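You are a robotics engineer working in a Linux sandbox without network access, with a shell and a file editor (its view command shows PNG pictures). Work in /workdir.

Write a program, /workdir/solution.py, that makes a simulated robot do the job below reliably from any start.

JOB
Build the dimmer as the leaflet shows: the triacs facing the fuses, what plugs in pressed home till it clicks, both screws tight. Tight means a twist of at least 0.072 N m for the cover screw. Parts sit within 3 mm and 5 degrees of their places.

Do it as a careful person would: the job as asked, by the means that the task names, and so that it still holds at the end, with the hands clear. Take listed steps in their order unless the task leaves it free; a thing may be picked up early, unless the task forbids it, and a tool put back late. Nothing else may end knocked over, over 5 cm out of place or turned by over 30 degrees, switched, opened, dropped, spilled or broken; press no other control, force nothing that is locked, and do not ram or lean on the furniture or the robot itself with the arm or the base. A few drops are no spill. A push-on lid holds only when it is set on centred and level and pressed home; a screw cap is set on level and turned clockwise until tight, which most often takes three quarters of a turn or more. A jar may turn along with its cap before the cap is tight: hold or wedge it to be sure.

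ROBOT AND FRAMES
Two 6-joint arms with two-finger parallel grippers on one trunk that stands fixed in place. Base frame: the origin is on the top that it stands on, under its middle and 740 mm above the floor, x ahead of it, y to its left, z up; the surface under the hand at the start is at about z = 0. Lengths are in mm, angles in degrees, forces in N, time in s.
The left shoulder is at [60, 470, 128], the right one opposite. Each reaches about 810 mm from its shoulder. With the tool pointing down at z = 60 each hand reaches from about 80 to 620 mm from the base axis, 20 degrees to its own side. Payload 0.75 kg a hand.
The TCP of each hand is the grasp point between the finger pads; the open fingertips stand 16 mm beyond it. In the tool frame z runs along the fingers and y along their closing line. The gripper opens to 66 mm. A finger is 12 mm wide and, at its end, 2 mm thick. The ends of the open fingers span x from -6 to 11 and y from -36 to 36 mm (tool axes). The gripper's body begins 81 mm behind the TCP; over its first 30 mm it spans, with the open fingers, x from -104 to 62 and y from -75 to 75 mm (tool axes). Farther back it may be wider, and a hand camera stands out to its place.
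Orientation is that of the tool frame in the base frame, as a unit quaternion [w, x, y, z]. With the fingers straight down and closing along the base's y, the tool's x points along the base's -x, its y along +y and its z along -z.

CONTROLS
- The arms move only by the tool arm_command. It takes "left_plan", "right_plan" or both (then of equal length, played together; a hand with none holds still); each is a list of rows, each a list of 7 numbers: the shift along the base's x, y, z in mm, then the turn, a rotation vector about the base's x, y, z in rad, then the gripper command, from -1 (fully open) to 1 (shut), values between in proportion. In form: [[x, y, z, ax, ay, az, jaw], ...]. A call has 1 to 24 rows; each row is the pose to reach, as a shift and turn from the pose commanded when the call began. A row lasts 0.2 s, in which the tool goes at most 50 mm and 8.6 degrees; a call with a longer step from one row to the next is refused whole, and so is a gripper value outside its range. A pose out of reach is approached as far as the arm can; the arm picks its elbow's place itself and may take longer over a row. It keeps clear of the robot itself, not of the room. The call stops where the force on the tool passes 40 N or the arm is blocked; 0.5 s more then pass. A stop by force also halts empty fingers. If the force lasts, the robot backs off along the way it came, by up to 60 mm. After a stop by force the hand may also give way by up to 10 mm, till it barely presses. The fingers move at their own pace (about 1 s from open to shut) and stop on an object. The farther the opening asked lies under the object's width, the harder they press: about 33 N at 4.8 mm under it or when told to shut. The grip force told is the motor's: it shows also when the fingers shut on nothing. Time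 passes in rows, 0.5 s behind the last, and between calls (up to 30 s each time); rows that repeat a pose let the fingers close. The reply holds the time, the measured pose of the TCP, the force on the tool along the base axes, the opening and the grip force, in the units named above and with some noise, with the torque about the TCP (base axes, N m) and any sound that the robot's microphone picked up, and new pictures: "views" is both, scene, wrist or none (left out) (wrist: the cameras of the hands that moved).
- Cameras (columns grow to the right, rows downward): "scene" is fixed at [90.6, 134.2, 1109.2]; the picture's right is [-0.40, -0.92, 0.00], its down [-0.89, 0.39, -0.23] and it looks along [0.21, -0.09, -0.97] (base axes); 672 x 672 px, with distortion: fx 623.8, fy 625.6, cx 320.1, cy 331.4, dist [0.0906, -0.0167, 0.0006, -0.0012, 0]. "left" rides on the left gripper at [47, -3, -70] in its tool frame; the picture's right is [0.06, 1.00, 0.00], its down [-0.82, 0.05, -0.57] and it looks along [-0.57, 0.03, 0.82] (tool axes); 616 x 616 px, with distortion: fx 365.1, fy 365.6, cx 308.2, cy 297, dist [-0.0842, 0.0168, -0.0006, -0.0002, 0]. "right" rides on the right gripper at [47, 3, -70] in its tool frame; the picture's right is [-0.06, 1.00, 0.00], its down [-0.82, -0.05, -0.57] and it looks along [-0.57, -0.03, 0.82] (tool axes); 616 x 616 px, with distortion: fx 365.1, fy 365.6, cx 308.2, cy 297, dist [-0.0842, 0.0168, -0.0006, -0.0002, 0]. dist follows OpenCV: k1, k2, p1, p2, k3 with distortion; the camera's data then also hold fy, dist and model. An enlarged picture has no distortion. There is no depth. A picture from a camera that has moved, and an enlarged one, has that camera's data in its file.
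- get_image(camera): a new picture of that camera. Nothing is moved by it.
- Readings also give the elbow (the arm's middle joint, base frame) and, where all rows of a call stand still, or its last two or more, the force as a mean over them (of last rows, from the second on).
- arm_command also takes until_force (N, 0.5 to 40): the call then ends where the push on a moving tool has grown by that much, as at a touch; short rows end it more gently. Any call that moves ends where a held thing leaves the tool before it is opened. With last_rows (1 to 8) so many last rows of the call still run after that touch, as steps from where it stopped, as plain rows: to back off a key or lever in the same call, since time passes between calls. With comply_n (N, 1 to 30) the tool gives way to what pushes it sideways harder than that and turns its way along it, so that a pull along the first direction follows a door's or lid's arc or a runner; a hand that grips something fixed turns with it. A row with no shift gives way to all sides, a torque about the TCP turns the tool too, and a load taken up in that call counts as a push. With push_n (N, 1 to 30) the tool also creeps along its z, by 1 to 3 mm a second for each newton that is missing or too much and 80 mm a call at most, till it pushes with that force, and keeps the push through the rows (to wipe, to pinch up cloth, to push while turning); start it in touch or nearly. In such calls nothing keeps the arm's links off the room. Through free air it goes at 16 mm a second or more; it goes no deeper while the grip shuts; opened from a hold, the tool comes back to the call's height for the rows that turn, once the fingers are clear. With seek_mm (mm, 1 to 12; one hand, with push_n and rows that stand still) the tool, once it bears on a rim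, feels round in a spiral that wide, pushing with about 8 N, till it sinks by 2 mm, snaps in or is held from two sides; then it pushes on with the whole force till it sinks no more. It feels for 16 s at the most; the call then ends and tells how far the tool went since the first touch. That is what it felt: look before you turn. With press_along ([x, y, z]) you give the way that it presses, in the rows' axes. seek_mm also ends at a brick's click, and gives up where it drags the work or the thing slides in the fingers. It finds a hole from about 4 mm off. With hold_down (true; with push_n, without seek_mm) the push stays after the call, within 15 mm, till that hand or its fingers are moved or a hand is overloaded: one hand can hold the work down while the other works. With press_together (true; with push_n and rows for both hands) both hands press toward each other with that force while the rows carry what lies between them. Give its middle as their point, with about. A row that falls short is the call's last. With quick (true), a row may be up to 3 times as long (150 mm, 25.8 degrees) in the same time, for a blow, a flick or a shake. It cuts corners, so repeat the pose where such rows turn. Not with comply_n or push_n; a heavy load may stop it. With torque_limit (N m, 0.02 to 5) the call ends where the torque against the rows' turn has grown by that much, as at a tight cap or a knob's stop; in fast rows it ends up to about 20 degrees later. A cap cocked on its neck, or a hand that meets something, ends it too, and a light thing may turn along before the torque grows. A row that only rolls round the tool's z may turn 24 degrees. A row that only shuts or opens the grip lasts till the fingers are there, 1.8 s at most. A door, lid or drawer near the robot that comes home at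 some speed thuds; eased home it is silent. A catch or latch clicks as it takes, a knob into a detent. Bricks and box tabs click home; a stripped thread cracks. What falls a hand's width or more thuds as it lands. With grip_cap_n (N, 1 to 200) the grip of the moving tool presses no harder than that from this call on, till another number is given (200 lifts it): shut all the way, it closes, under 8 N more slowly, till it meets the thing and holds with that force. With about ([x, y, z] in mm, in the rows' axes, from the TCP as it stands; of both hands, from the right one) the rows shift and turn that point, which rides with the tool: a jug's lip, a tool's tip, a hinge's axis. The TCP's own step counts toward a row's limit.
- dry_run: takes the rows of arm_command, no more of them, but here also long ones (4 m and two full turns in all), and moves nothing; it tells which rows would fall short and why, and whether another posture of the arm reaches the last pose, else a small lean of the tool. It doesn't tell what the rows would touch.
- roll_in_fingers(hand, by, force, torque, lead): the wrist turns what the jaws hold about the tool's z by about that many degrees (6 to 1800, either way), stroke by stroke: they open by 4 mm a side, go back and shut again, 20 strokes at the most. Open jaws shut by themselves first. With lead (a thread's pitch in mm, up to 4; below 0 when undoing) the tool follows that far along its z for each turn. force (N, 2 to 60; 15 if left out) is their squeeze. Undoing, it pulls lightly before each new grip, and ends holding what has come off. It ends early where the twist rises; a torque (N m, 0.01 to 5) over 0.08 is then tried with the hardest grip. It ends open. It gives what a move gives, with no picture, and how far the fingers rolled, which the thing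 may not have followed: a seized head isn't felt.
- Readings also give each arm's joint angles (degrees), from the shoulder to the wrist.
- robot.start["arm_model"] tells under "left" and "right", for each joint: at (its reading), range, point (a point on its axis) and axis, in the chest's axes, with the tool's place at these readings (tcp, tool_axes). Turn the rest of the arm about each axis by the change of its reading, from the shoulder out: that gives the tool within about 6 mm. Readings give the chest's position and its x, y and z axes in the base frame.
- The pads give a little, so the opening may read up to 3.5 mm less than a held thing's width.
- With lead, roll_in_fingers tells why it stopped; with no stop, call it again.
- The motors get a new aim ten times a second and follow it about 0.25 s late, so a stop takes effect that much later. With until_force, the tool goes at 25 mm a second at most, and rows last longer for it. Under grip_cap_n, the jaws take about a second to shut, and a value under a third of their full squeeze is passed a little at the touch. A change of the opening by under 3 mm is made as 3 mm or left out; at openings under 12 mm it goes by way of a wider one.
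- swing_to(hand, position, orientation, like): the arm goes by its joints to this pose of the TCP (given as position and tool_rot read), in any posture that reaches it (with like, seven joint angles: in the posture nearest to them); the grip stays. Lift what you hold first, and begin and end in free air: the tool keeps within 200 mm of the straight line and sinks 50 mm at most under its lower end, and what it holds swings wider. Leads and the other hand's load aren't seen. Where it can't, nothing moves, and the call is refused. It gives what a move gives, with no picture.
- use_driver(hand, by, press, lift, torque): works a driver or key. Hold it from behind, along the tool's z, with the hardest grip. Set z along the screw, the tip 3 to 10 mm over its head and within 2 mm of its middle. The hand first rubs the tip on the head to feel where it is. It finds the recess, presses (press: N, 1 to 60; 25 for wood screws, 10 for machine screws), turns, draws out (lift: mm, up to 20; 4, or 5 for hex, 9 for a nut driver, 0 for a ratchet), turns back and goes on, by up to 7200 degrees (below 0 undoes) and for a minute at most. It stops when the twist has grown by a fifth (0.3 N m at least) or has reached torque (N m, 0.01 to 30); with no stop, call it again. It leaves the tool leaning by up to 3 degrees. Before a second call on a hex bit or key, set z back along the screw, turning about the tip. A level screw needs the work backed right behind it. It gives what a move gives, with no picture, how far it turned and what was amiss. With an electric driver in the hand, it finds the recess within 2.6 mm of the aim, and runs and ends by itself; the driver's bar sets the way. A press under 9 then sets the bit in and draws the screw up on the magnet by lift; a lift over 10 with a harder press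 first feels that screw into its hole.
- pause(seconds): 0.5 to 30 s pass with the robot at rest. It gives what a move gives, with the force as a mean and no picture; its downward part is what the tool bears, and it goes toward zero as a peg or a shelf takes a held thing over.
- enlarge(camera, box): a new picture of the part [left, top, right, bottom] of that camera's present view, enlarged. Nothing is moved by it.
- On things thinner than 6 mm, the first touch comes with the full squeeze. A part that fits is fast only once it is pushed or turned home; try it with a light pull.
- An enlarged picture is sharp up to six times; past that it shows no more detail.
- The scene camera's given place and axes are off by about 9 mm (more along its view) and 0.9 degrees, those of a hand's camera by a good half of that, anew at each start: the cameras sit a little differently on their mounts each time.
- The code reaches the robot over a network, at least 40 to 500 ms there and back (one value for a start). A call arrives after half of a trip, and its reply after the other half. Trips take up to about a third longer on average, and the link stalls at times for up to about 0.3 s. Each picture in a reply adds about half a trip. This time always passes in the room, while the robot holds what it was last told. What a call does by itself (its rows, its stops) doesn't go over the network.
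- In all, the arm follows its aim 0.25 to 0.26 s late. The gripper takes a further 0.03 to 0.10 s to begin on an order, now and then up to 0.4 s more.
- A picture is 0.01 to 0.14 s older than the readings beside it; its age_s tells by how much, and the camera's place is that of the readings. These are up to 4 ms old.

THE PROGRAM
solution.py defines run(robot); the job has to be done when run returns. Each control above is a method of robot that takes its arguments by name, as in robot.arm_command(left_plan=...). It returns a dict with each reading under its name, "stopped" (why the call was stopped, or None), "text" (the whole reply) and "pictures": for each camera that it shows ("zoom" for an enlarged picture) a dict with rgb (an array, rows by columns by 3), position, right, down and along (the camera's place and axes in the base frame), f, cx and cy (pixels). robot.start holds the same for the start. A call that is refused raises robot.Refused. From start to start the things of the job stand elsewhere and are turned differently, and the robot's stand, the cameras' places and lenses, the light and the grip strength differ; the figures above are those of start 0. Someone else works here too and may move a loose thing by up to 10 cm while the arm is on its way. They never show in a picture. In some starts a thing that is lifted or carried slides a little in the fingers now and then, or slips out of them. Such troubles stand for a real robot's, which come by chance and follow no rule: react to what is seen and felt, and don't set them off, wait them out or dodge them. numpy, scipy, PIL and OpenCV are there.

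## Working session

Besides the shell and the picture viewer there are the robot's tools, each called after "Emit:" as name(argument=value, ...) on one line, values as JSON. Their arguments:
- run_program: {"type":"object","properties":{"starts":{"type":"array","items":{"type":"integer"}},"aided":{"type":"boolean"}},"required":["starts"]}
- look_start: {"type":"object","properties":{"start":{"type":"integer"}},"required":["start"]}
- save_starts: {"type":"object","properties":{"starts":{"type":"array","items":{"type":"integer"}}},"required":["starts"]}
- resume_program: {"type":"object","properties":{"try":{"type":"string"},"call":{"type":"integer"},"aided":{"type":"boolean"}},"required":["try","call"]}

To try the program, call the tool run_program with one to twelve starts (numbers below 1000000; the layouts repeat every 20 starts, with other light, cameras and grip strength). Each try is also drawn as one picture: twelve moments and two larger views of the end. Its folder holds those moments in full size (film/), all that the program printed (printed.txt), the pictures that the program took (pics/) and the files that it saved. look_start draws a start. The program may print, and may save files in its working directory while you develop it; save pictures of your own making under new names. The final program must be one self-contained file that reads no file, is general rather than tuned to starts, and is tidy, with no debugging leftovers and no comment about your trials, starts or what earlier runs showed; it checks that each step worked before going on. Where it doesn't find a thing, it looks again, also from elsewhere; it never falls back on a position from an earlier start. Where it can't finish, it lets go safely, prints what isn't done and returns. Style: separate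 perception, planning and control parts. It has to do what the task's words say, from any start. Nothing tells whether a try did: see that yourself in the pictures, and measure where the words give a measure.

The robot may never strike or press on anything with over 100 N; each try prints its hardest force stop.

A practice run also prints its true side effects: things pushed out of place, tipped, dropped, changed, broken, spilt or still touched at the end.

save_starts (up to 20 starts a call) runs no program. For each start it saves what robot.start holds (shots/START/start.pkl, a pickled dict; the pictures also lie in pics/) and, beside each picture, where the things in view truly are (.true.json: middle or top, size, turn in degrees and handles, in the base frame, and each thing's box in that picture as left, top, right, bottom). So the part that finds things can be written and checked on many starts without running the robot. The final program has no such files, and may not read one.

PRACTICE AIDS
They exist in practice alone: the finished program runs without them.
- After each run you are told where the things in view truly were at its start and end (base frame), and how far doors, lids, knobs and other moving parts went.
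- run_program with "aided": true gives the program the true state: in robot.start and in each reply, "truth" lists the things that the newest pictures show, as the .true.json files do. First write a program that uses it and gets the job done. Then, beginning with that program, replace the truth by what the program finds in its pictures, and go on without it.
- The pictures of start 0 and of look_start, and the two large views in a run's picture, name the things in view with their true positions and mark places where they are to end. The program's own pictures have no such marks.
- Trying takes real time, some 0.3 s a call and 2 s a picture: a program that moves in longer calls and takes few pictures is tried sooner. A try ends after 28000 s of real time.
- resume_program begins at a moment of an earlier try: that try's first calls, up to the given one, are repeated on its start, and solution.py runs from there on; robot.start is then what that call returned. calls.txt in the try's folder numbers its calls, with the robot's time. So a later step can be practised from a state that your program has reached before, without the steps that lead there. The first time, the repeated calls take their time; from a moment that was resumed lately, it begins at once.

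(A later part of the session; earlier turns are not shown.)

```bash
cd /workdir && cat src/j_* src/k_* src/l_* src/m_*
```

```text
# ======================================================================================
# Control, part 1: one arm with its gripper and hand camera
# ======================================================================================

FRICTION = np.array([0.2, 0.72, 0.42, 0.3, 0.2, 0.25])
STIFFNESS = np.array([75.0, 300.0, 300.0, 95.0, 125.0, 40.0])


class Arm:
    """Works in true joint angles and poses: the readings, corrected by the calibration.

    FRICTION (degrees) is how far each joint trails its command, STIFFNESS (N m per rad) how it yields to load.
    """

    def __init__(self, robot, side):
        self.robot, self.side = robot, side
        self.jaw, self.heard, self.load, self.partner = -1.0, "", None, None
        self.bias = np.zeros(3)
        self.note(robot.start)
        self.aim = turned(self.read, aligning(self.read[:3, 2], -UP), self.read[:3, 3])
        self.calibration = Calibration(side, inverse(self.read) @ View(robot.start["pictures"][side]).pose)

    @property
    def offsets(self):
        return self.calibration.offsets

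    def fixtures(self):
        """The parts of the robot that this arm must keep off: the camera's post, both feet and the other arm."""
        solids = [rod(58, 0, 30, BLACK), rod(26, 0, 1000, BLACK)]
        for x, y, _ in SHOULDERS.values():
            solids += [rod(100, 0, 25, BLACK, x, y), rod(62, 0, 200, BLACK, x, y)]
        other = [SHOULDERS[self.partner.side], self.partner.pose[:3, 3]]
        return solids + [Solid(np.vstack([rod(110, 0, 1000, BLACK, x, y).points for x, y, _ in other]))]

    def reach(self, pose):
        """Joint angles for a pose of the tool, or None if they aren't well within the arm's range."""
        joints = backward(self.side, pose)
        return joints if joints is not None and allowed(joints - self.offsets) else None

    def permitted(self, joints, probe):
        """Whether the robot, going by its readings, will let the hand come so near the arm's own foot."""
        points = apply(forward(self.side, joints - self.offsets), probe.points) - SHOULDERS[self.side] * (1, 1, 0)
        return bool((np.hypot(points[:, 0], points[:, 1]) > np.where(points[:, 2] < 80, 118, 80)).all())

    def note(self, reply):
        w, x, y, z = reply[self.side + "_tool_rot"]
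        self.read = frame(Rotation.from_quat([x, y, z, w]).as_matrix(), reply[self.side + "_position"] + self.bias)
        self.opening, self.reply = reply[self.side + "_opening"], reply
        self.force = np.array(reply.get(self.side + "_mean force", reply[self.side + "_wrist_force"]))
        self.heard += reply["text"]

    @property
    def joints(self):
        return backward(self.side, self.read) + self.offsets

    @property
    def pose(self):
        return forward(self.side, self.joints)

    @property
    def camera(self):
        return self.calibration.camera(self.joints - self.offsets)

    def play(self, rows, **options):
        """Runs through joint angles, one set a row."""
        poses = [forward(self.side, joints - self.offsets) for joints in rows]
        calls = math.ceil(len(poses) / 20)
        for part in np.array_split(np.array(poses), calls):
            plan = [[*map(float, pose[:3, 3] - self.aim[:3, 3]), *map(float, to_twist(pose @ inverse(self.aim))[3:]),
                     self.jaw] for pose in part]
            self.note(self.robot.arm_command(**{self.side + "_plan": plan}, **options))
            self.aim = part[-1]
            if self.reply["stopped"] or gap(self.aim, self.read)[0] > 35:
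                self.aim = self.read
                raise Trouble(self.reply["stopped"] or "the arm fell short")

    @property
    def aimed(self):
        return backward(self.side, self.aim) + self.offsets

    def paced(self, waypoints, speed=1.0):
        """Rows along straight legs in joint space, each eased in and out."""
        rows = []
        for a, b in zip(waypoints, waypoints[1:]):
            poses = [forward(self.side, a + (b - a) * share) for share in np.linspace(0, 1, 9)]
            steps = np.array([gap(p, q) for p, q in zip(poses, poses[1:])]) / (42.0, 7.6)
            length = max(8 * steps.max(), np.abs(b - a).max() / 10.0) / speed
            if length > 0.02:
                pace = np.ones(math.ceil(length + 1))
                pace[[0, -1]] = 0.5
                rows += [a + (b - a) * share for share in np.cumsum(pace) / pace.sum()]
        return rows

    def travel(self, waypoints, speed=1.0):
        rows = self.paced([self.aimed, *waypoints], speed)
        if rows:
            self.play(rows)

    def solve(self, pose):
        joints = backward(self.side, pose)
        if joints is None:
            raise Trouble("out of reach")
        return joints

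    def sinking(self, pose):
        """The way each joint turns as the tool goes down through a pose."""
        return np.clip((self.solve(moved(pose, -UP)) - self.solve(pose)) / 0.004, -1.0, 1.0)

    def approach(self, pose, tolerance=None, via=(), run=7.0):
        """Comes down slowly onto a pose, with the slack of every joint taken up on the same side.

        So approached, the arm trails its command by a repeatable amount, which each pass takes into the aim.
        """
        goal = self.solve(pose)
        start = self.solve(moved(pose, run * UP)) - 2.6 * FRICTION * np.sign(self.sinking(pose) + 0.5)
        ramp = [start + (goal - start) * share for share in (0.0, 0.2, 0.42, 0.62, 0.8, 0.92, 0.98, 1.0)]
        for gain in (1.0,) if tolerance is None else (0.6, 0.5, 0.4, 0.3):
            self.play(self.paced([self.aimed, *via, start]) + ramp)
            miss = self.pose[:3, 3] - pose[:3, 3]
            self.aim, via = blend(self.aim, self.read, gain if norm(miss) < 2.0 else 1.0), ()
            P('    app', self.pose[:3, 3] - pose[:3, 3], self.joints - goal) #dev
            if tolerance is None or norm(miss * (1, 1, 0.4)) < tolerance:
                break

    def glide(self, pose, step=3.0):
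        """Goes straight to a pose at a given number of mm a row."""
        start = forward(self.side, self.aimed)
        distance, angle = gap(start, pose)
        count = math.ceil(max(distance / step, angle / 4.0)) + 1
        shares = np.minimum(np.arange(1, count + 1) / (count - 0.6), 1.0)
        self.play([self.solve(blend(start, pose, share)) for share in shares])

    def rise(self, height):
        """Goes straight up after coming down, the slack of the joints taken up first."""
        pose = forward(self.side, self.aimed)
        slack = -1.6 * FRICTION * self.sinking(pose)
        heights = [h for h in (0, 1, 3, 7, 13, 21, 31, 43, 57, 72, 88) if h < height] + [height] * 2
        rows = [backward(self.side, moved(pose, h * UP)) for h in heights]
        self.play([joints + slack for joints in rows if joints is not None])

    def press(self, pose, force):
        """Leans on whatever holds the tool at a pose, straight down with a force in N."""
        joints = self.solve(pose)
        lever = jacobian(self.side, joints)[2] * math.degrees(1e-3)
        start, goal = self.aimed, joints - np.degrees(force * lever / STIFFNESS)
        self.play([start + (goal - start) * share for share in (0.25, 0.5, 0.75, 1.0, 1.0, 1.0)])

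    def seek(self, force):
        """Feels round for the way in under a held thing that bears on a rim, then pushes it down with a force in N."""
        self.play([self.aimed] * 2, push_n=force, seek_mm=4, press_along=[0.0, 0.0, -1.0])
        self.aim = self.read

    def set_opening(self, opening):
        """Chooses the opening that the fingers take during the next move."""
        self.jaw = float(np.clip(1 - 2 * opening / WIDEST, -1.0, 1.0))

    @property
    def wanted_opening(self):
        return (1 - self.jaw) * WIDEST / 2

    def grip(self, opening):
        self.set_opening(opening)
        self.play([self.aimed] * 2)

    def view(self, picture):
        view = View(picture)
        self.read = view.pose @ inverse(self.calibration.told)
        view.pose, view.fingers = self.camera, [(finger_shape(self.opening), self.pose)]
        return view

    def look(self):
        """A picture at rest; it also tells how the readings differ from the place that is stated for the camera."""
        self.play([self.aimed], views="wrist")
        read, view = self.read, self.view(self.reply["pictures"][self.side])
        self.bias = self.bias + self.read[:3, 3] - read[:3, 3]
        return view

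    def look_closely(self, view, point, radius):
        """An enlarged picture of the surroundings of a point, which must show in the present view."""
        half = float(np.clip(radius * view.scale(point), view.size[0] / 12, view.size[0] / 2 - 1))
        x, y = map(float, np.clip(view.project(point), half, view.size - half))
        reply = self.robot.enlarge(camera=self.side, box=[x - half, y - half, x + half, y + half])
        return self.view(reply["pictures"]["zoom"])


# ======================================================================================
# Control, part 2: looking about
# ======================================================================================

ROUGHLY = spread(15, 4)
PARKED = np.array([0.0, -15.0, 92.0, 0.0, 103.0, 0.0])


class Lookout:
    """Moves the hand cameras about to calibrate the arms and to keep the world up to date."""

    def __init__(self, robot):
        self.robot, self.world = robot, World()
        self.left, self.right = Arm(robot, "left"), Arm(robot, "right")
        self.left.partner, self.right.partner = self.right, self.left

    def way(self, arm, joints):
        """Waypoints that take the hand, with whatever it holds, to some joint angles."""
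        probe = Probe(max(arm.opening, arm.wanted_opening), arm.load)
        return route(arm, Terrain(self.world, arm, arm.load), probe, arm.aimed, joints)

    def look_from(self, arm, joints):
        arm.travel(self.way(arm, joints))
        return arm.look()

    def look_at(self, arm, point, distance, sight=-UP):
        """A view of a point, from as near a line of sight as is handy."""
        options = viewpoints(arm, Terrain(self.world, arm, arm.load), point, distance)
        if not options:
            raise Trouble("no place to look from")
        return self.look_from(arm, min(options, key=lambda option: angle_between(option[1], sight)
                                       + 0.12 * np.abs(option[0] - arm.aimed).max())[0])

    def find_base(self):
        """Finds the base roughly, by the scene camera; if need be with the left arm swung out of its way."""
        self.right.travel([PARKED])
        for swing in (10, 80, -35):
            self.left.travel([PARKED + (swing, 0, 0, 0, 0, 0)])
            view = balanced(View(self.robot.get_image(camera="scene")["pictures"]["scene"]))
            for score, pose in detect([(view, [])], BASE):
                if score > 0.5:
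                    return Thing(BASE, pose)
        raise Trouble("the base is not to be seen")

    def calibrate(self, arm, thing, count):
        """Looks at a thing in postures as unlike as can be, to learn where the arm truly is."""
        calibration, used = arm.calibration, []
        options = viewpoints(arm, Terrain(self.world, arm), thing.pose[:3, 3], 255)
        options = [(joints, angle_between(sight, -UP)) for joints, sight in options if sight[2] < -0.62]
        for _ in range(2 * count):
            if len(calibration.sightings) >= count or len(used) >= len(options):
                break
            used.append(max(options, key=lambda option: min((norm((option[0] - other) * (1, 1, 1, 1, 1, 0.45))
                                                             for other in used), default=0.0) - 0.6 * option[1])[0])
            view = self.look_from(arm, used[-1])
            if calibration.fingers is None and calibration.see_fingers(view, arm.pose, arm.opening):
                view.pose = arm.camera
            others, first = self.world.scene(view, thing), not calibration.sightings
            fit = track(view, thing.kind, thing.pose, others, 64 if first else 16, 8, ROUGHLY, 16 if first else 4)
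            for reach in (6, 4):
                fit = fit_edges(view, thing.kind.solids, fit.pose, ROUGHLY, others, reach)
            if fit.quality > 0.45 and calibration.fingers is not None:
                calibration.see(arm.joints - arm.offsets, view, thing, fit)
        if len(calibration.sightings) < 3:
            raise Trouble(f"the {arm.side} arm can't make out the {thing.kind.name}")

    def sweep(self, offset=0.0):
        """Views that cover the work area."""
        views = []
        for row, y in enumerate(np.arange(480 - offset, -200, -190)):
            for x in (np.array([170.0, 330.0, 490.0]) - offset / 2)[::(-1) ** row]:
                try:
                    views.append(balanced(self.look_at(self.left, np.array([x, y, 0.0]), 280)))
                except Trouble:
                    continue
        return views


# ======================================================================================
# Control, part 3: picking up, setting down and fitting
# ======================================================================================

NEARBY = spread((6, 6, 0.8), (0.3, 0.3, 10))


class Handler(Lookout):
    """The single steps of the work; each checks its result and raises Trouble if it went wrong."""

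    def hover(self, arm, pose):
        """Brings the tool to rest at a pose in free air, from above."""
        arm.approach(pose, via=self.way(arm, arm.solve(moved(pose, 7 * UP)))[:-1])

    def measure(self, arm, view, thing, reach=10.0):
        """Renews the pose of a resting thing from a view; gives it as this view has it, or None if it is gone."""
        others = self.world.scene(view, thing)
        fit = track(view, thing.kind, thing.pose, others, reach, sigma=NEARBY)
        P('  measure', thing.kind.name, round(fit.quality, 2), fit.count, round(coverage(balanced(view), thing.kind, fit.pose, others), 2), tw(fit.pose @ inverse(thing.pose))[3:], fit.pose[:3, 3] - thing.pose[:3, 3]) #dev
        SHOW('measure', view, thing.kind, fit.pose, others) #dev
        if fit.quality > 0.55 or fit.quality > 0.3 and coverage(balanced(view), thing.kind, fit.pose, others) > 0.45:
            thing.pose = levelled(fit.pose, thing.pose)
            return fit.pose
        return None

    def tell_twins(self, arm, view, thing):
        """Settles by a close look which way round a thing lies; says whether that is as it was thought."""
        if thing.settled:
            return True
        close = arm.look_closely(view, thing.pose[:3, 3], thing.kind.radius + 4)
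        scores, fits = rate_twins(close, thing.kind, thing.pose, self.world.scene(close, thing))
        P('  twins', scores) #dev
        SHOW('twins', close, thing.kind, fits[scores.argmax()].pose, []) #dev
        thing.settled = np.ptp(np.sort(scores)[-2:]) > 15
        thing.pose = thing.pose @ thing.kind.twins[scores.argmax()]
        return scores.argmax() == 0

    def measure_load(self, arm, view):
        """Renews the pose of the held thing in the hand."""
        thing = arm.load
        fit = track_held(view, thing.kind, thing.pose, self.world.scene(view, thing), arm.pose @ shift(*PINCH))
        P('  held', thing.kind.name, round(fit.quality, 2), fit.count, tw(inverse(arm.pose @ shift(*PINCH)) @ fit.pose @ inverse(thing.pose) @ arm.pose @ shift(*PINCH))) #dev
        SHOW('held', view, thing.kind, fit.pose, self.world.scene(view, thing)) #dev
        if fit.quality < 0.35:
            raise Trouble(f"the {thing.kind.name} is not in the hand as it should be")
        thing.pose = fit.pose

    def measure_carrier(self, view, carrier):
        """The pose of what bears a seat, as this view has it."""
        others = self.world.scene(view, carrier)
        fit = track(view, carrier.kind, carrier.pose, others, 4, 1.5, spread((3, 3, 1), (0.4, 0.4, 2)))
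        P('  carrier', carrier.kind.name, round(fit.quality, 2), fit.count, tw(inverse(carrier.pose) @ fit.pose)) #dev
        SHOW('carrier', view, carrier.kind, fit.pose, others) #dev
        if fit.quality < 0.4:
            raise Trouble(f"the {carrier.kind.name} is not where it was")
        carrier.pose = levelled(fit.pose, carrier.pose)
        return fit.pose

    def pick(self, thing, move, seen):
        arm = move.arm
        tool = moved(thing.pose, 0.6 * (seen - thing.pose)[:3, 3]) @ inverse(move.hold)
        depth = self.depth(arm, thing, tool)
        arm.approach(moved(tool, (depth + 3) * UP), 1.1)
        arm.glide(tool, 4.0)
        P('  at grasp', tw(inverse(tool) @ arm.pose), arm.force) #dev
        arm.grip(0.0)
        P('  gripped', arm.opening, thing.kind.span(move.hold), arm.reply[arm.side + '_grasp_force']) #dev
        if not -4.5 < arm.opening - thing.kind.span(move.hold) < 2.0:
            raise Trouble(f"the fingers missed the {thing.kind.name}")
        thing.pose = tool @ move.hold
        thing.ride(arm)
        arm.load = thing
        thing.local = moved(thing.local, (0, -apply(thing.local, thing.kind.pinch)[1], 0))
        arm.rise(20)

    def depth(self, arm, thing, tool):
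        """How far the fingertips at a pose lie below the top of what they pinch."""
        return apply(thing.pose, thing.kind.pinch)[2] + thing.kind.span(inverse(tool) @ thing.pose) / 2 - apply(tool, TIP_CORNERS)[:, 2].min()

    def release(self, arm, carrier, height):
        thing = arm.load
        arm.grip(arm.opening + 11)
        arm.load = None
        thing.ride(carrier)
        arm.rise(height)

    def set_down(self, move):
        arm, thing = move.arm, move.arm.load
        self.hover(arm, moved(move.target @ inverse(thing.local), 14 * UP))
        self.measure_load(arm, arm.look())
        tool = move.target @ inverse(thing.local)
        arm.approach(moved(tool, 4 * UP), 1.6)
        arm.glide(moved(tool, -0.7 * UP), 2.0)
        P('  down', tw(inverse(tool) @ arm.pose), arm.force) #dev
        self.release(arm, None, 26)
        thing.pose, thing.settled = move.target, len(thing.kind.twins) == 1

    def line_up(self, arm, target, seat, carrier, place):
        """Holds the load just over its guides; gives the pose of the tool at which it will be home."""
        thing = arm.load
        if thing.kind is COVER:
            self.hover(arm, moved(target @ inverse(thing.local), 76 * UP))
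            arm.approach(moved(target @ inverse(thing.local), 72 * UP), 1.5)
            arm.glide(moved(target @ inverse(thing.local), (seat.entry + 6) * UP), 6.0)
        else:
            self.hover(arm, moved(target @ inverse(thing.local), (seat.entry + 8) * UP))
        view = arm.look()
        self.measure_load(arm, view)
        if thing.kind.radius < 50:
            target = self.measure_carrier(view, carrier) @ place
        tool = target @ inverse(thing.local)
        tool = moved(tool, CFG.get('off', {}).pop(thing.kind.name, (0, 0, 0))) #dev
        arm.approach(moved(tool, (seat.entry + 2.5) * UP), 0.65)
        return tool

    def lower(self, arm, tool, entry):
        """Lowers the load into its guides in stages; says whether it got all the way."""
        for height in np.r_[np.arange(entry - 5.0, 4.0, -11.0), -0.8]:
            arm.glide(moved(tool, height * UP), 2.0)
            P('  lowered', round(height, 1), arm.pose[:3, 3] - tool[:3, 3], arm.force) #dev
            if arm.pose[2, 3] - tool[2, 3] > height + 3.3:
                return False
        return True

    def press_home(self, arm):
        """Presses harder and harder until something snaps in; says whether it did."""
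        stuck = arm.pose
        for force in (12, 20, 26, 32):
            if "snap" not in arm.heard:
                arm.press(stuck, force)
                P('  pressed', force, arm.pose[:3, 3] - stuck[:3, 3], arm.force) #dev
        arm.press(arm.pose, 0)
        return "snap" in arm.heard

    def insert(self, move, seat, carrier, place):
        arm, thing = move.arm, move.arm.load
        tool = self.line_up(arm, move.target, seat, carrier, place)
        arm.heard = ""
        home = self.lower(arm, tool, seat.entry)
        if seat.clicks:
            home = self.press_home(arm)
        P('  HOME' if home else '  NOT HOME') #dev
        self.release(arm, carrier, 28)
        view = arm.look()
        thing.local = place
        pose = self.measure_carrier(view, carrier) if thing.kind.radius < 50 else carrier.pose
        fit = fit_edges(view, thing.kind.solids, pose @ place, spread(2, 3), self.world.scene(view, thing), 8)
        P('  seated', round(fit.quality, 2), tw(inverse(pose) @ fit.pose @ inverse(place) @ shift(*place[:3, 3])) - np.r_[place[:3, 3], 0, 0, 0]) #dev
        SHOW('seated', view, thing.kind, fit.pose, self.world.scene(view, thing)) #dev
        if thing.kind.radius > 50:
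            thing.pose = levelled(fit.pose, thing.pose)


# ======================================================================================
# The job
# ======================================================================================

class Builder(Handler):
    def __init__(self, robot):
        super().__init__(robot)
        self.seats = leaflet()

    def prepare(self):
        base = self.find_base()
        self.world.things.append(base)
        self.calibrate(self.left, base, 7)
        views = self.sweep()
        self.world.discover(views)
        for view in views:
            self.world.note_bare(view)

    def complete(self, seat):
        carrier = self.world.all_of(seat.carrier)[0]
        for _ in range(6):
            thing = self.left.load or min((thing for thing in self.world.all_of(seat.kind) if thing.carrier is None),
                                          key=lambda thing: tilt(thing.kind, thing.pose, carrier.pose @ seat.pose))
            move = Planner(self.world, (self.left,), thing).next_move(seat, carrier.pose @ seat.pose)
            P('MOVE', thing.kind.name, thing.pose[:3, 3], 'cost', round(move.cost), 'lean', round(lean_of(thing.pose @ inverse(move.hold))), round(lean_of(move.target @ inverse(move.hold))), move.final or move.target[:3, 3]) #dev
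            arm, place = move.arm, inverse(carrier.pose) @ move.target
            if arm.load is None:
                tool = thing.pose @ inverse(move.hold)
                if move.final and thing.kind.radius > 50:
                    self.hover(arm, moved(move.target @ inverse(move.hold), 50 * UP))
                    move = move._replace(target=self.measure_carrier(arm.look(), carrier) @ place)
                arm.set_opening(move.opening)
                self.hover(arm, moved(tool, (self.depth(arm, thing, tool) + 18) * UP))
                view = arm.look()
                seen = self.measure(arm, view, thing)
                if seen is None:
                    raise Trouble("lost")
                if not self.tell_twins(arm, view, thing):
                    continue
                self.pick(thing, move, seen)
            if move.final:
                self.insert(move, seat, carrier, place)
                seat.thing = thing
                return
            self.set_down(move)
            save_state(self) #dev
```

```bash
cd /workdir && cat exp/harness.py exp/go.py exp/e21.py exp/e26.py exp/e28.py exp/e29.py exp/e30.py exp/sub.py
```

```text
# ---- dev harness ----
import pickle,time,traceback,os,sys,io,json
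np.set_printoptions(precision=2,suppress=True,linewidth=170)
_log=open('log.txt','w')
CFG=json.load(open('/workdir/cfg.json'))
_clock=[0.0,0,0]
def P(*a): print('[%d|%.0f]'%(_clock[1],_clock[0]),*a,file=_log,flush=True)
def tw(T):
    t=to_twist(T); return np.r_[t[:3],np.degrees(t[3:])]
def pack(v):
    return dict(rgb=cv2.imencode('.png',v.rgb)[1],focal=v.focal,centre=v.centre,dist=v.dist,pose=v.pose,fingers=[(f[1],2*abs(f[0][0].points[0,1])) for f in v.fingers])
KINDS={k.name:k for k in STOCK}
_shapes={id(k.solids):k.name for k in STOCK}
def SHOW(tag,view,kind,pose,others):
    os.makedirs('show',exist_ok=True); _clock[2]+=1
    pickle.dump(dict(view=pack(view),kind=kind.name,pose=pose,others=[(_shapes[id(s)],p) for s,p in others if id(s) in _shapes]),open('show/%04d_%03d_%s.pkl'%(_clock[1],_clock[2],tag),'wb'))
class Spy:
    def __init__(s,robot): s._r=robot; s.start=robot.start; s.Refused=robot.Refused
    def __getattr__(s,name):
        def call(**kw):
            _clock[1]+=1; r=getattr(s._r,name)(**kw); _clock[0]=r.get('clock',_clock[0])
            extra=[l for l in r['text'].split('\n') if l and not l.startswith(('left_','right_','clock','chest','left joints allow','right joints allow'))]
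            if extra and name not in('get_image','enlarge'): P(name,'|'.join(extra)[:400])
            return r
        return call
class _Pk(pickle.Pickler):
    def persistent_id(s,o):
        if isinstance(o,Kind): return ('kind',o.name)
        if isinstance(o,Spy): return ('robot',)
        if isinstance(o,type) and o.__name__ in globals() and globals()[o.__name__] is o and o.__name__ not in('Rotation',): return ('class',o.__name__)
def save_state(B):
    for a in (B.left,B.right): a.reply={k:v for k,v in a.reply.items() if k!='pictures'}; a.heard=a.heard[-200:]
    _Pk(open('ck_%d.pkl'%_clock[1],'wb'),2).dump(B); P('CHECKPOINT',_clock[1])
def load_state(f,robot):
    class U(pickle.Unpickler):
        def persistent_load(s,p): return KINDS[p[1]] if p[0]=='kind' else robot if p[0]=='robot' else globals()[p[1]]
    _clock[1]=int(f.split('ck_')[1][:-4]); B=U(open(f,'rb')).load()
    new=leaflet()
    for a in (B.left,B.right): a.__dict__.setdefault('bias',np.zeros(3))
    for a,b in zip(new,B.seats): a.thing=b.thing
    B.seats=new
    return B
def begin(robot):
    robot=Spy(robot); cfg=CFG
    if cfg.get('ck'): return load_state('/workdir/runs/'+cfg['ck'],robot),cfg
    B=Builder(robot); B.prepare(); save_state(B); return B,cfg
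def run(robot):
    try:
        B,cfg=begin(robot)
        for i,seat in enumerate(B.seats):
            if seat.thing is None and i in cfg.get('seats',range(99)):
                P('SEAT',i,seat.kind.name); B.complete(seat); save_state(B)
    except Exception: P(traceback.format_exc())
def zoom(B,arm,tag,p,r=16,kind=None,pose=None):
    v=arm.look(); z=arm.look_closely(v,p,r); SHOW(tag,z,kind or SCREW,pose if pose is not None else shift(*p),[]); return v,z
def insert(self, move, seat, carrier, place):
    arm, thing = move.arm, move.arm.load
    self.hover(arm, moved(move.target @ inverse(thing.local), (seat.entry + 8) * UP))
    save_state(self)
    v,z=zoom(self,arm,'held',thing.pose[:3,3],14,SCREW,thing.pose)
    fit=fit_edges(z.around(thing.pose[:3,3],14,9), SCREW.solids, thing.pose, spread((0.8, 0.3, 0.8), (1.0, 1.5, 1.0)), self.world.scene(z,thing), 10, arm.pose@shift(*PINCH))
    P('fit',fit.quality,fit.pose[:3,3]-thing.pose[:3,3]); thing.pose=fit.pose; SHOW('heldfit',z,SCREW,fit.pose,[])
    target=self.measure_carrier(v, carrier) @ place
    tool = target @ inverse(thing.local)
    arm.approach(moved(tool, (seat.entry + 2.5) * UP), 0.65)
    zoom(self,arm,'lined',thing.pose[:3,3],14,SCREW,thing.pose)
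    for h in (3,1,-1,-3):
        arm.glide(moved(tool, h * UP), 1.0); P('lowered',h,arm.pose[:3,3]-tool[:3,3],arm.force)
    zoom(self,arm,'down',thing.pose[:3,3],14,SCREW,thing.pose)
    stuck=arm.pose
    for f in (8,12,0):
        arm.press(stuck,f); P('pressed',f,arm.pose[:3,3]-tool[:3,3],arm.force)
    self.release(arm, carrier, 28); thing.local=place
    zoom(self,arm,'let',thing.pose[:3,3],14,SCREW,thing.pose)
    for sight in (unit((1,0,-1)),unit((0,-1,-1))):
        self.look_at(arm,thing.pose[:3,3],135,sight); zoom(self,arm,'side',thing.pose[:3,3],14,SCREW,thing.pose)
Builder.insert=insert
def run(robot):
    try:
        B,cfg=begin(robot); B.complete(B.seats[13]); save_state(B)
    except Exception: P(traceback.format_exc())
def roll(arm,deg,sink=0,n=None,off=0,still=0,**kw):
    n=n or math.ceil(abs(deg)/22); T=forward(arm.side,arm.aimed)
    arm.play([arm.solve(moved(T@shift(off)@rot_z(deg*min(k,n)/n)@shift(-off),-sink*min(k,n)/n*UP)) for k in range(1,n+1+still)],**kw)
def tz(arm): return round(float(np.dot(arm.reply['left_moment'],arm.read[:3,2])),3)
def yaw(arm):
    v=arm.look(); return v,[(t['yaw'],t['centre'][2]) for t in arm.reply['truth'] if t['name']=='cover screw' and t['centre'][2]>30]
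def run(robot):
    try:
        B,cfg=begin(robot); arm=B.left; seat=B.seats[13]; th=seat.thing; car=th.carrier
        hole=apply(car.pose,(-80,0,52))
        for cap in (200,16):
            arm.set_opening(19); v,y=yaw(arm); B.measure_carrier(v,car); hole=apply(car.pose,(-80,0,52))
            turn=rot_z(heading(hole-SHOULDERS['left']))@rot_y(180)
            tool=shift(*hole+5*UP)@turn@shift(-3,0,-16); arm.approach(tool,0.8)
            arm.set_opening(0); arm.play([arm.aimed]*8,grip_cap_n=cap); P('gripped',cap,arm.opening,arm.reply['left_grasp_force'],y)
            stuck=arm.pose
            try:
                for f in (4,8,12,16,20,24,28,32,36):
                    arm.press(stuck,f); P('pressed',f,arm.pose[:3,3]-stuck[:3,3],arm.force,arm.opening)
                    if arm.pose[2,3]-stuck[2,3]<-3.8: break
            except Trouble as e: P('stop',e)
            arm.press(arm.pose,0); arm.grip(19); arm.rise(8)
        for k,(cap,deg) in enumerate([(9,300)]*9+[(13,100)]*2+[(17,100)]*2+[(21,100)]*2+[(25,100)]*2+[(29,100)]*2+[(200,100)]*3):
            v,y=yaw(arm); B.measure_carrier(v,car); hole=apply(car.pose,(-80,0,52)); P('      yaw',y)
            turn=rot_z(heading(hole-SHOULDERS['left'])+deg/2)@rot_y(180)
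            tool=shift(*hole+(0.7+max(0,3-0.6*k))*UP)@turn@shift(-3,0,-16)
            if k==0: roll(arm,-deg/2-arm.aimed[5],off=3)
            arm.approach(tool,1.2)
            arm.set_opening(0); arm.play([arm.aimed]*8,grip_cap_n=cap); o=arm.opening; g=arm.reply['left_grasp_force']; m=[tz(arm)]
            try:
                for part in range(deg//100): roll(arm,100,0,off=3); m.append(tz(arm))
            except Trouble as e: pass
            P('stroke',k,cap,g,o,arm.opening,apply(inverse(arm.pose),hole),m,arm.force)
            arm.grip(19); arm.rise(5); roll(arm,-(150 if k<8 else 50)-arm.aimed[5],off=3)
        P('      yaw',yaw(arm)[1])
    except Exception: P(traceback.format_exc())
TIP=np.array([0,0,-102.])
def zoom(B,arm,tag,p,r=16,kind=None,pose=None):
    v=arm.look(); z=arm.look_closely(v,p,r); SHOW(tag+'v',v,kind or SCREW,pose if pose is not None else shift(*p),[]); SHOW(tag+'z',z,kind or SCREW,pose if pose is not None else shift(*p),[]); return v,z
def held(B,arm,tag):
    th=arm.load; v=arm.look(); basis=arm.pose@shift(*PINCH); oth=B.world.scene(v,th)
    trials=[basis@rot_y(a)@rot_x(b)@inverse(basis)@th.pose for a in np.arange(-12,12.1,0.5) for b in np.arange(-3,3.1,0.5)]
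    pose,sc=search_edges(v,DRIVER.solids,th.pose,trials,2.0,oth)
    f=fit_edges(v,DRIVER.solids,pose,spread((2,0.5,2),(2,3,0.01)),oth,5,basis); th.pose=f.pose
    P(tag,round(sc,2),round(f.quality,2),'pinch in driver',apply(inverse(th.local),PINCH),'axis',th.local[:3,2],'gamma',round(angle_between(th.local[:3,2],-UP),1),'tip',apply(th.local,TIP),arm.opening)
    SHOW(tag,v,DRIVER,th.pose,oth); return v
def run(robot):
    try:
        B,cfg=begin(robot); arm=B.left; W=B.world
        v=balanced(B.look_at(arm,np.array([540,200,10.]),260)); W.discover([v]); d=W.all_of(DRIVER)[0]; P(d.pose)
        W.note_bare(v)
        pl=Planner(W,(arm,),d)
        best=None
        for tool,span,cost in grasps(DRIVER,d.pose,55,0):
            h=inverse(tool)@d.pose; s=pl.strain(arm,tool,46); P('grasp',round(lean_of(tool)),h[:3,2],s,arm.reach(tool))
            if s<99 and h[0,2]>0 and (best is None or h[2,2]<best[2,2]): best=h
        move=Move(0,arm,best,46,d.pose,False); tool=d.pose@inverse(best)
        arm.set_opening(46); B.hover(arm,moved(tool,(B.depth(arm,d,tool)+18)*UP)); v=arm.look()
        seen=B.measure(arm,v,d); home=d.pose; B.pick(d,move,seen if seen is not None else d.pose)
        held(B,arm,'lifted'); save_state(B)
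        T=Terrain(W,arm,d); opts=[]
        for s,az in itertools.product((-100,-50,0,50,100),range(0,360,15)):
            spot=apply(home,(0,0,s))*(1,1,0); pr=Probe(arm.opening)
            end=shift(*spot+1.0*UP)@rot_z(az)@rot_y(180-58)@shift(-PINCH[0],0,-PINCH[2]-174)
            start=turned(end,np.eye(4),(0,0,0)); start=moved(end,spot+3*UP-apply(end@d.local,TIP))
            j0,j1=arm.reach(start),arm.reach(end)
            if j0 is not None and j1 is not None: P('arc',s,az,j0,j1,T.clearance(pr,end,2),(end@d.local)[:3,2])
    except Exception: P(traceback.format_exc())
TIP=np.array([0,0,-102.])
def zoom(B,arm,tag,p,r=16,kind=None,pose=None):
    v=arm.look(); z=arm.look_closely(v,p,r); SHOW(tag+'v',v,kind or SCREW,pose if pose is not None else shift(*p),[]); SHOW(tag+'z',z,kind or SCREW,pose if pose is not None else shift(*p),[]); return v,z
def held(B,arm,tag):
    th=arm.load; v=arm.look(); basis=arm.pose@shift(*PINCH); oth=B.world.scene(v,th)
    trials=[basis@rot_y(a)@rot_x(b)@inverse(basis)@th.pose for a in np.arange(-12,12.1,0.5) for b in np.arange(-3,3.1,0.5)]
    pose,sc=search_edges(v,DRIVER.solids,th.pose,trials,2.0,oth)
    f=fit_edges(v,DRIVER.solids,pose,spread((2,0.5,2),(2,3,0.01)),oth,5,basis); th.pose=f.pose
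    P(tag,round(sc,2),round(f.quality,2),'pinch in driver',apply(inverse(th.local),PINCH),'axis',th.local[:3,2],'gamma',round(angle_between(th.local[:3,2],-UP),1),'tip',apply(th.local,TIP),arm.opening)
    SHOW(tag,v,DRIVER,th.pose,oth); return v
def run(robot):
    try:
        B,cfg=begin(robot); arm=B.left; W=B.world; d=arm.load; home=moved(d.pose,-15*UP)
        T=Terrain(W,arm,d); opts=[]; pr=Probe(arm.opening); L=norm(apply(d.local,TIP)-PINCH)
        for s,az in itertools.product((-100,-50,0,50,100),range(0,360,15)):
            spot=apply(home,(0,0,s))*(1,1,0)
            end=shift(*spot+0.7*UP)@rot_z(az)@rot_y(180+60)@shift(-PINCH[0],0,-PINCH[2]-L)
            start=moved(end,spot+1*UP-apply(end@d.local,TIP))
            j0,j1=arm.reach(start),arm.reach(end)
            if j0 is not None and j1 is not None and T.clearance(pr,end,2)>10 and T.under(apply(end,[(3.6,0,z) for z in range(0,190,5)]),3).max()<1:
                opts.append((abs(j0[3])+abs(j1[3])+abs(j0[4]-70),s,az,spot,start,end)); P('arc',s,az,j0,j1,T.clearance(pr,end,2),(start@d.local)[:3,2])
        _,s,az,spot,start,end=min(opts,key=lambda o:o[0]); P(s,az)
        B.hover(arm,moved(start,8*UP))
        a,b=apply(start,PINCH)-spot,apply(end,PINCH)-spot
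        rows=[arm.solve(moved(start,4*UP))]+[arm.solve(moved(start,L*unit(a+(b-a)*t)-a)) for t in np.r_[np.linspace(0,0.9,12),.95,.98,1,1]]
        arm.play(rows); P('pivoted',arm.pose[:3,3]-end[:3,3],arm.force,arm.opening)
        d.local=shift(*PINCH)@rot_y(180)@shift(z=102-L)
        held(B,arm,'pivoted'); arm.rise(30); held(B,arm,'up'); save_state(B)
        car=W.all_of(COVER)[0]; top=apply(car.pose,(-80,0,56))
        goal=shift(*top)@rot_z(heading(top-SHOULDERS['left'])+60)@rot_y(180); 
        tool=turned(goal,aligning((goal@d.local)[:3,2],UP),top); tool=moved(tool,top-apply(tool@d.local,TIP)); P(arm.reach(tool))
        B.hover(arm,moved(tool,8*UP)); v=held(B,arm,'over'); B.measure_carrier(v,car)
        zoom(B,arm,'over',apply(d.pose,TIP),14,DRIVER,d.pose); save_state(B)
    except Exception: P(traceback.format_exc())
TIP=np.array([0,0,-102.])
def zoom(B,arm,tag,p,r=16,kind=None,pose=None):
    v=arm.look(); z=arm.look_closely(v,p,r); SHOW(tag+'v',v,kind or SCREW,pose if pose is not None else shift(*p),[]); SHOW(tag+'z',z,kind or SCREW,pose if pose is not None else shift(*p),[]); return v,z
def held(B,arm,tag):
    th=arm.load; v=arm.look(); basis=arm.pose@shift(*PINCH); oth=B.world.scene(v,th)
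    trials=[basis@rot_y(a)@rot_x(b)@inverse(basis)@th.pose for a in np.arange(-12,12.1,0.5) for b in np.arange(-3,3.1,0.5)]
    pose,sc=search_edges(v,DRIVER.solids,th.pose,trials,2.0,oth)
    f=fit_edges(v,DRIVER.solids,pose,spread((2,0.5,2),(2,3,0.01)),oth,5,basis); th.pose=f.pose
    P(tag,round(sc,2),round(f.quality,2),'pinch in driver',apply(inverse(th.local),PINCH),'axis',th.local[:3,2],'gamma',round(angle_between(th.local[:3,2],-UP),1),'tip',apply(th.local,TIP),arm.opening)
    SHOW(tag,v,DRIVER,th.pose,oth); return v
def tz(arm): return round(float(np.dot(arm.reply['left_moment'],arm.read[:3,2])),3)
def yaw(arm):
    v=arm.look(); return [(t['yaw'],t['centre'][2]) for t in arm.reply['truth'] if t['name']=='cover screw' and t['centre'][2]>30],[t['yaw'] for t in arm.reply['truth'] if t['name']=='dimmer cover']
def run(robot):
    try:
        B,cfg=begin(robot); arm=B.left; W=B.world; d=arm.load
        car=W.all_of(COVER)[0]; top=apply(car.pose,(-80,0,56))
        goal=shift(*top)@rot_z(heading(top-SHOULDERS['left'])+60)@rot_y(180); 
        tool=turned(goal,aligning((goal@d.local)[:3,2],UP),top); tool=moved(tool,top-apply(tool@d.local,TIP))
        arm.approach(moved(tool,3*UP),0.6); zoom(B,arm,'near',top,14,DRIVER,d.pose)
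        for h in (0,-2,-4):
            arm.glide(moved(tool,h*UP),1.0); P('low',h,arm.pose[:3,3]-tool[:3,3],arm.force)
        arm.press(arm.pose,7); P('pressed',arm.pose[:3,3]-tool[:3,3],arm.force); zoom(B,arm,'in',top,14,DRIVER,d.pose)
        for k in range(15):
            j=arm.aimed; arm.play([j+(0,0,0,0,0,a) for a in (5,10,15,15)]); m=tz(arm)
            P('roll',15*k+15,arm.joints[5].round(1),arm.pose[:3,3]-tool[:3,3],arm.force,m,arm.opening,yaw(arm))
            if k%3==2: zoom(B,arm,'turn',top,14,DRIVER,d.pose)
        arm.rise(20); held(B,arm,'up'); zoom(B,arm,'up',top,14,DRIVER,d.pose); save_state(B)
    except Exception: P(traceback.format_exc())
def sub(f,a,b,n=1):
    f='/workdir/src/'+f if '/' not in f else f
    import glob
    f=glob.glob(f+'*')[0] if not f.endswith('.py') else f
    s=open(f).read(); assert a in s,(f,a); open(f,'w').write(s.replace(a,b,n))
```

```bash
cd /workdir; cat exp/t_plan.py exp/show.py exp/dev.py; cat exp/e23.py; ls /tmp/*.pkl; ls runs | tail -30
```

```text
from dev import *
import time
for n in map(int,sys.argv[1:]):
    L=fake(n); W=loadworld(n,L.world); L.right.travel([PARKED]); L.left.travel([PARKED+(10,0,0,0,0,0)]); print('== layout',n)
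    for seat in leaflet():
        carrier=W.all_of(seat.carrier)[0]; goal=carrier.pose@seat.pose
        loose=[t for t in W.all_of(seat.kind) if t.carrier is None]
        if not loose: print('missing',seat.kind.name); continue
        th=loose[0]; out=[]; p0=th.pose[:2,3].round()
        for k in range(4):
            t=time.time()
            try: m=Planner(W,(L.left,L.right),th).next_move(seat,goal)
            except Trouble as e: out.append('FAIL %.0fs'%(time.time()-t)); break
            a,b=th.pose@inverse(m.hold),m.target@inverse(m.hold)
            out.append('%s c%.0f lean %.0f>%.0f %s %.1fs'%(m.arm.side[0],m.cost,lean_of(a),lean_of(b),'seat' if m.final else m.target[:2,3].round(),time.time()-t))
            th.pose=m.target
            if m.final: break
        th.pose=goal; th.ride(carrier); print('%-9s'%seat.kind.name[:9],p0,' | '.join(out))
# ./py exp/show.py RUN size cols [c] pattern...   (c: crop round the thing)
from dev import *
run,size,cols=sys.argv[1],int(sys.argv[2]),int(sys.argv[3]); pats=sys.argv[4:]; crop='c' in pats; raw='r' in pats; ims=[]
for p in pats:
    for f in sorted(glob.glob(glob.glob(f'/workdir/runs/{run}*')[0]+f'/show/*{p}*.pkl')) if len(p)>1 else ():
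        v,k,pose,oth=loadshow(f)
        if crop: v=v.around(pose[:3,3],k.radius+10,20)
        im=overlay(v,[] if raw else [(k.solids,pose)],oth,size/v.size.max()); im=cv2.copyMakeBorder(im,0,max(0,size-im.shape[0]),0,max(0,size-im.shape[1]),0)[:size,:size].copy()
        cv2.putText(im,os.path.basename(f)[:-4],(4,16),0,0.5,(0,255,255),1); ims.append(im)
tile(ims,'/tmp/a.png',cols,size); print(len(ims))
import sys,json,glob,pickle,os
def _load(names=None):
    src=''.join(open(f).read() for f in sorted(glob.glob('/workdir/src/[a-y]_*.py')))
    exec(compile(src,'/workdir/all_src.py','exec'),globals())
    open('/workdir/all_src.py','w').write(src)
_load()
DEBUG=False
np.set_printoptions(precision=2,suppress=True,linewidth=170)
def loadpic(f):
    d=json.load(open(f.replace('.png','.json'))); d['rgb']=cv2.imread(f)[:,:,::-1].copy(); return d
def overlay(view,items,others=(),scale=1,gain=1.3,match=True):
    im=cv2.resize(np.clip(view.rgb[:,:,::-1]*float(gain),0,255).astype(np.uint8),None,fx=scale,fy=scale,interpolation=cv2.INTER_CUBIC)
    for k,(s,p) in enumerate(items):
        o=Outline(view,s,p,list(others)+[it for j,it in enumerate(items) if j!=k],spacing=4,limit=2500)
        if not len(o.points): continue
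        px,n,off,found=o.match(view,p,2.0)
        for u,f,d in zip(px,found,off):
            cv2.circle(im,(int(((u[0]+.5)*scale-.5)*16),int(((u[1]+.5)*scale-.5)*16)),14,(0,255,0) if f and abs(d)<1.2 else (255,0,255),-1,cv2.LINE_AA,4)
    return im
def tile(ims,out,cols=3,size=None):
    s=size or max(i.shape[0] for i in ims)
    ims=[cv2.resize(i,(s,s),interpolation=cv2.INTER_AREA) if i.shape[:2]!=(s,s) else i for i in ims]
    while len(ims)%cols: ims.append(np.zeros_like(ims[0]))
    cv2.imwrite(out,np.vstack([np.hstack(ims[i:i+cols]) for i in range(0,len(ims),cols)]))
def qm(q): return Rotation.from_quat([q[1],q[2],q[3],q[0]]).as_matrix()
def tw(T):
    t=to_twist(T); return np.r_[t[:3],np.degrees(t[3:])]
def loadplan(f):
    d=pickle.load(open(f,'rb')); v=View.__new__(View); v.rgb=cv2.imdecode(d['rgb'],1); v.focal,v.centre,v.pose,v.dist,v._tones=d['focal'],d['centre'],d['pose'],np.zeros(5),{}; v.size=np.array(v.rgb.shape[1::-1]); return v
def grid(ims,out,cols,scale=1):
    ims=[cv2.resize(i,None,fx=scale,fy=scale,interpolation=cv2.INTER_AREA) for i in ims]
    while len(ims)%cols: ims.append(np.zeros_like(ims[0]))
    cv2.imwrite(out,np.vstack([np.hstack(ims[i:i+cols]) for i in range(0,len(ims),cols)]))
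def truth(s): return json.load(open(f'/workdir/shots/{s%20}/pics/000_scene.true.json'))['things']
def unpack(d):
    v=View.__new__(View); v.rgb=cv2.imdecode(d['rgb'],1); v.focal,v.centre,v.pose,v.dist,v._tones=d['focal'],d['centre'],d['pose'],d['dist'],{}
    v.size=np.array(v.rgb.shape[1::-1]); v.fingers=[(finger_shape(o),p) for p,o in d['fingers']]; return v
class FakeRobot:
    def __init__(s,n): s.start=pickle.load(open(f'/workdir/shots/{n%20}/start.pkl','rb'))
def fake(n):
    L=Lookout(FakeRobot(n))
    for a in (L.left,L.right):
        def play(rows,a=a,**k): a.aim=a.read=forward(a.side,rows[-1]-a.offsets); a.rows=getattr(a,'rows',0)+len(rows)
        a.play=play; a.look=lambda:None
    return L
KINDS={k.name:k for k in STOCK}
def loadworld(n,W=None):
    W=W or World(); th,W.bare,off=pickle.load(open(f'/tmp/world{n}.pkl','rb')); W.things=[Thing(KINDS[k],p) for k,p in th]; return W
def P(*a): 
    if DEBUG: print(*a)
def SHOW(*a): pass
def loadshow(f):
    d=pickle.load(open(f,'rb')); v=unpack(d['view']); return v,KINDS[d['kind']],d['pose'],[(KINDS[k].solids,p) for k,p in d['others']]+v.fingers
def loadck(f,robot=None):
    class U(pickle.Unpickler):
        def persistent_load(s,p): return KINDS[p[1]] if p[0]=='kind' else robot if p[0]=='robot' else globals()[p[1]]
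    B=U(open(glob.glob('/workdir/runs/'+f)[0],'rb')).load(); new=leaflet()
    for a,b in zip(new,B.seats): a.thing=b.thing
    B.seats=new; return B
def wire(view,items,scale,gain=1.2):
    im=cv2.resize(np.clip(view.rgb[:,:,::-1]*float(gain),0,255).astype(np.uint8),None,fx=scale,fy=scale,interpolation=cv2.INTER_CUBIC)
    for solids,pose in items:
        for s in solids:
            for e in s.edges:
                if e[12]:
                    a,b=((view.project(apply(pose,e[:6].reshape(2,3)))+.5)*scale-.5)*16
                    cv2.line(im,tuple(a.astype(int)),tuple(b.astype(int)),(0,0,255),1,cv2.LINE_AA,4)
    return im
def showfiles(run,pat): return sorted(glob.glob(glob.glob(f'/workdir/runs/{run}*')[0]+f'/show/*{pat}*.pkl'))
CFG={}
def zoom(B,arm,tag,p,r=16,kind=None,pose=None):
    v=arm.look(); z=arm.look_closely(v,p,r); SHOW(tag,z,kind or SCREW,pose if pose is not None else shift(*p),[]); return v,z
def roll(arm,deg,sink=0,n=None,off=0,still=0,**kw):
    n=n or math.ceil(abs(deg)/23.5); T=forward(arm.side,arm.aimed)
    arm.play([arm.solve(moved(T@shift(off)@rot_z(deg*min(k,n)/n)@shift(-off),-sink*min(k,n)/n*UP)) for k in range(1,n+1+still)],**kw)
def tz(arm): return round(float(np.dot(arm.reply['left_moment'],arm.read[:3,2])),3)
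def run(robot):
    try:
        B,cfg=begin(robot); arm=B.left; seat=B.seats[13]; th=seat.thing; car=th.carrier
        arm.set_opening(19)
        for k in range(9):
            v,z=zoom(B,arm,'at',th.pose[:3,3],12,SCREW,th.pose); pose=B.measure_carrier(v,car); hole=apply(car.pose,(-80,0,52))
            turn=rot_z(heading(hole-SHOULDERS['left'])+150)@rot_y(180)
            tool=shift(*hole+0.4*UP)@turn@shift(-2.2,0,-16)
            arm.approach(tool,1.2); P('start',apply(inverse(arm.pose),hole),arm.force)
            arm.grip(0); o=arm.opening; m=[tz(arm)]
            try:
                for part in range(3): roll(arm,100,0.2,off=2.2); m.append(tz(arm))
            except Trouble as e: pass
            P('stroke',k,o,arm.opening,apply(inverse(arm.pose),hole),arm.joints[5].round(),m,arm.force)
            arm.grip(19); arm.rise(5); roll(arm,-150-arm.aimed[5],off=2.2); P('   back',tz(arm))
            if k==3: save_state(B)
        zoom(B,arm,'at',hole,12,SCREW,th.pose); arm.rise(30); save_state(B)
    except Exception: P(traceback.format_exc())
/tmp/S.pkl
/tmp/bv.pkl
/tmp/bv2.pkl
/tmp/cal.pkl
/tmp/cal4.pkl
/tmp/vs.pkl
/tmp/world0.pkl
/tmp/world1.pkl
/tmp/world12.pkl
/tmp/world14.pkl
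/tmp/world17.pkl
/tmp/world9.pkl
019_start12
019_start14
019_start17
019_start9
020_start0
021_start0
022_start0
022_start1
022_start2
023_start0
024_start0
025_start0
026_start0
027_start0
028_start0
029_start0
030_start0
031_start0
032_start0
032_start1
033_start0
034_start0
035_start0
036_start0
037_start0
038_start0
039_start0
040_start0
041_start0
042_start0
```

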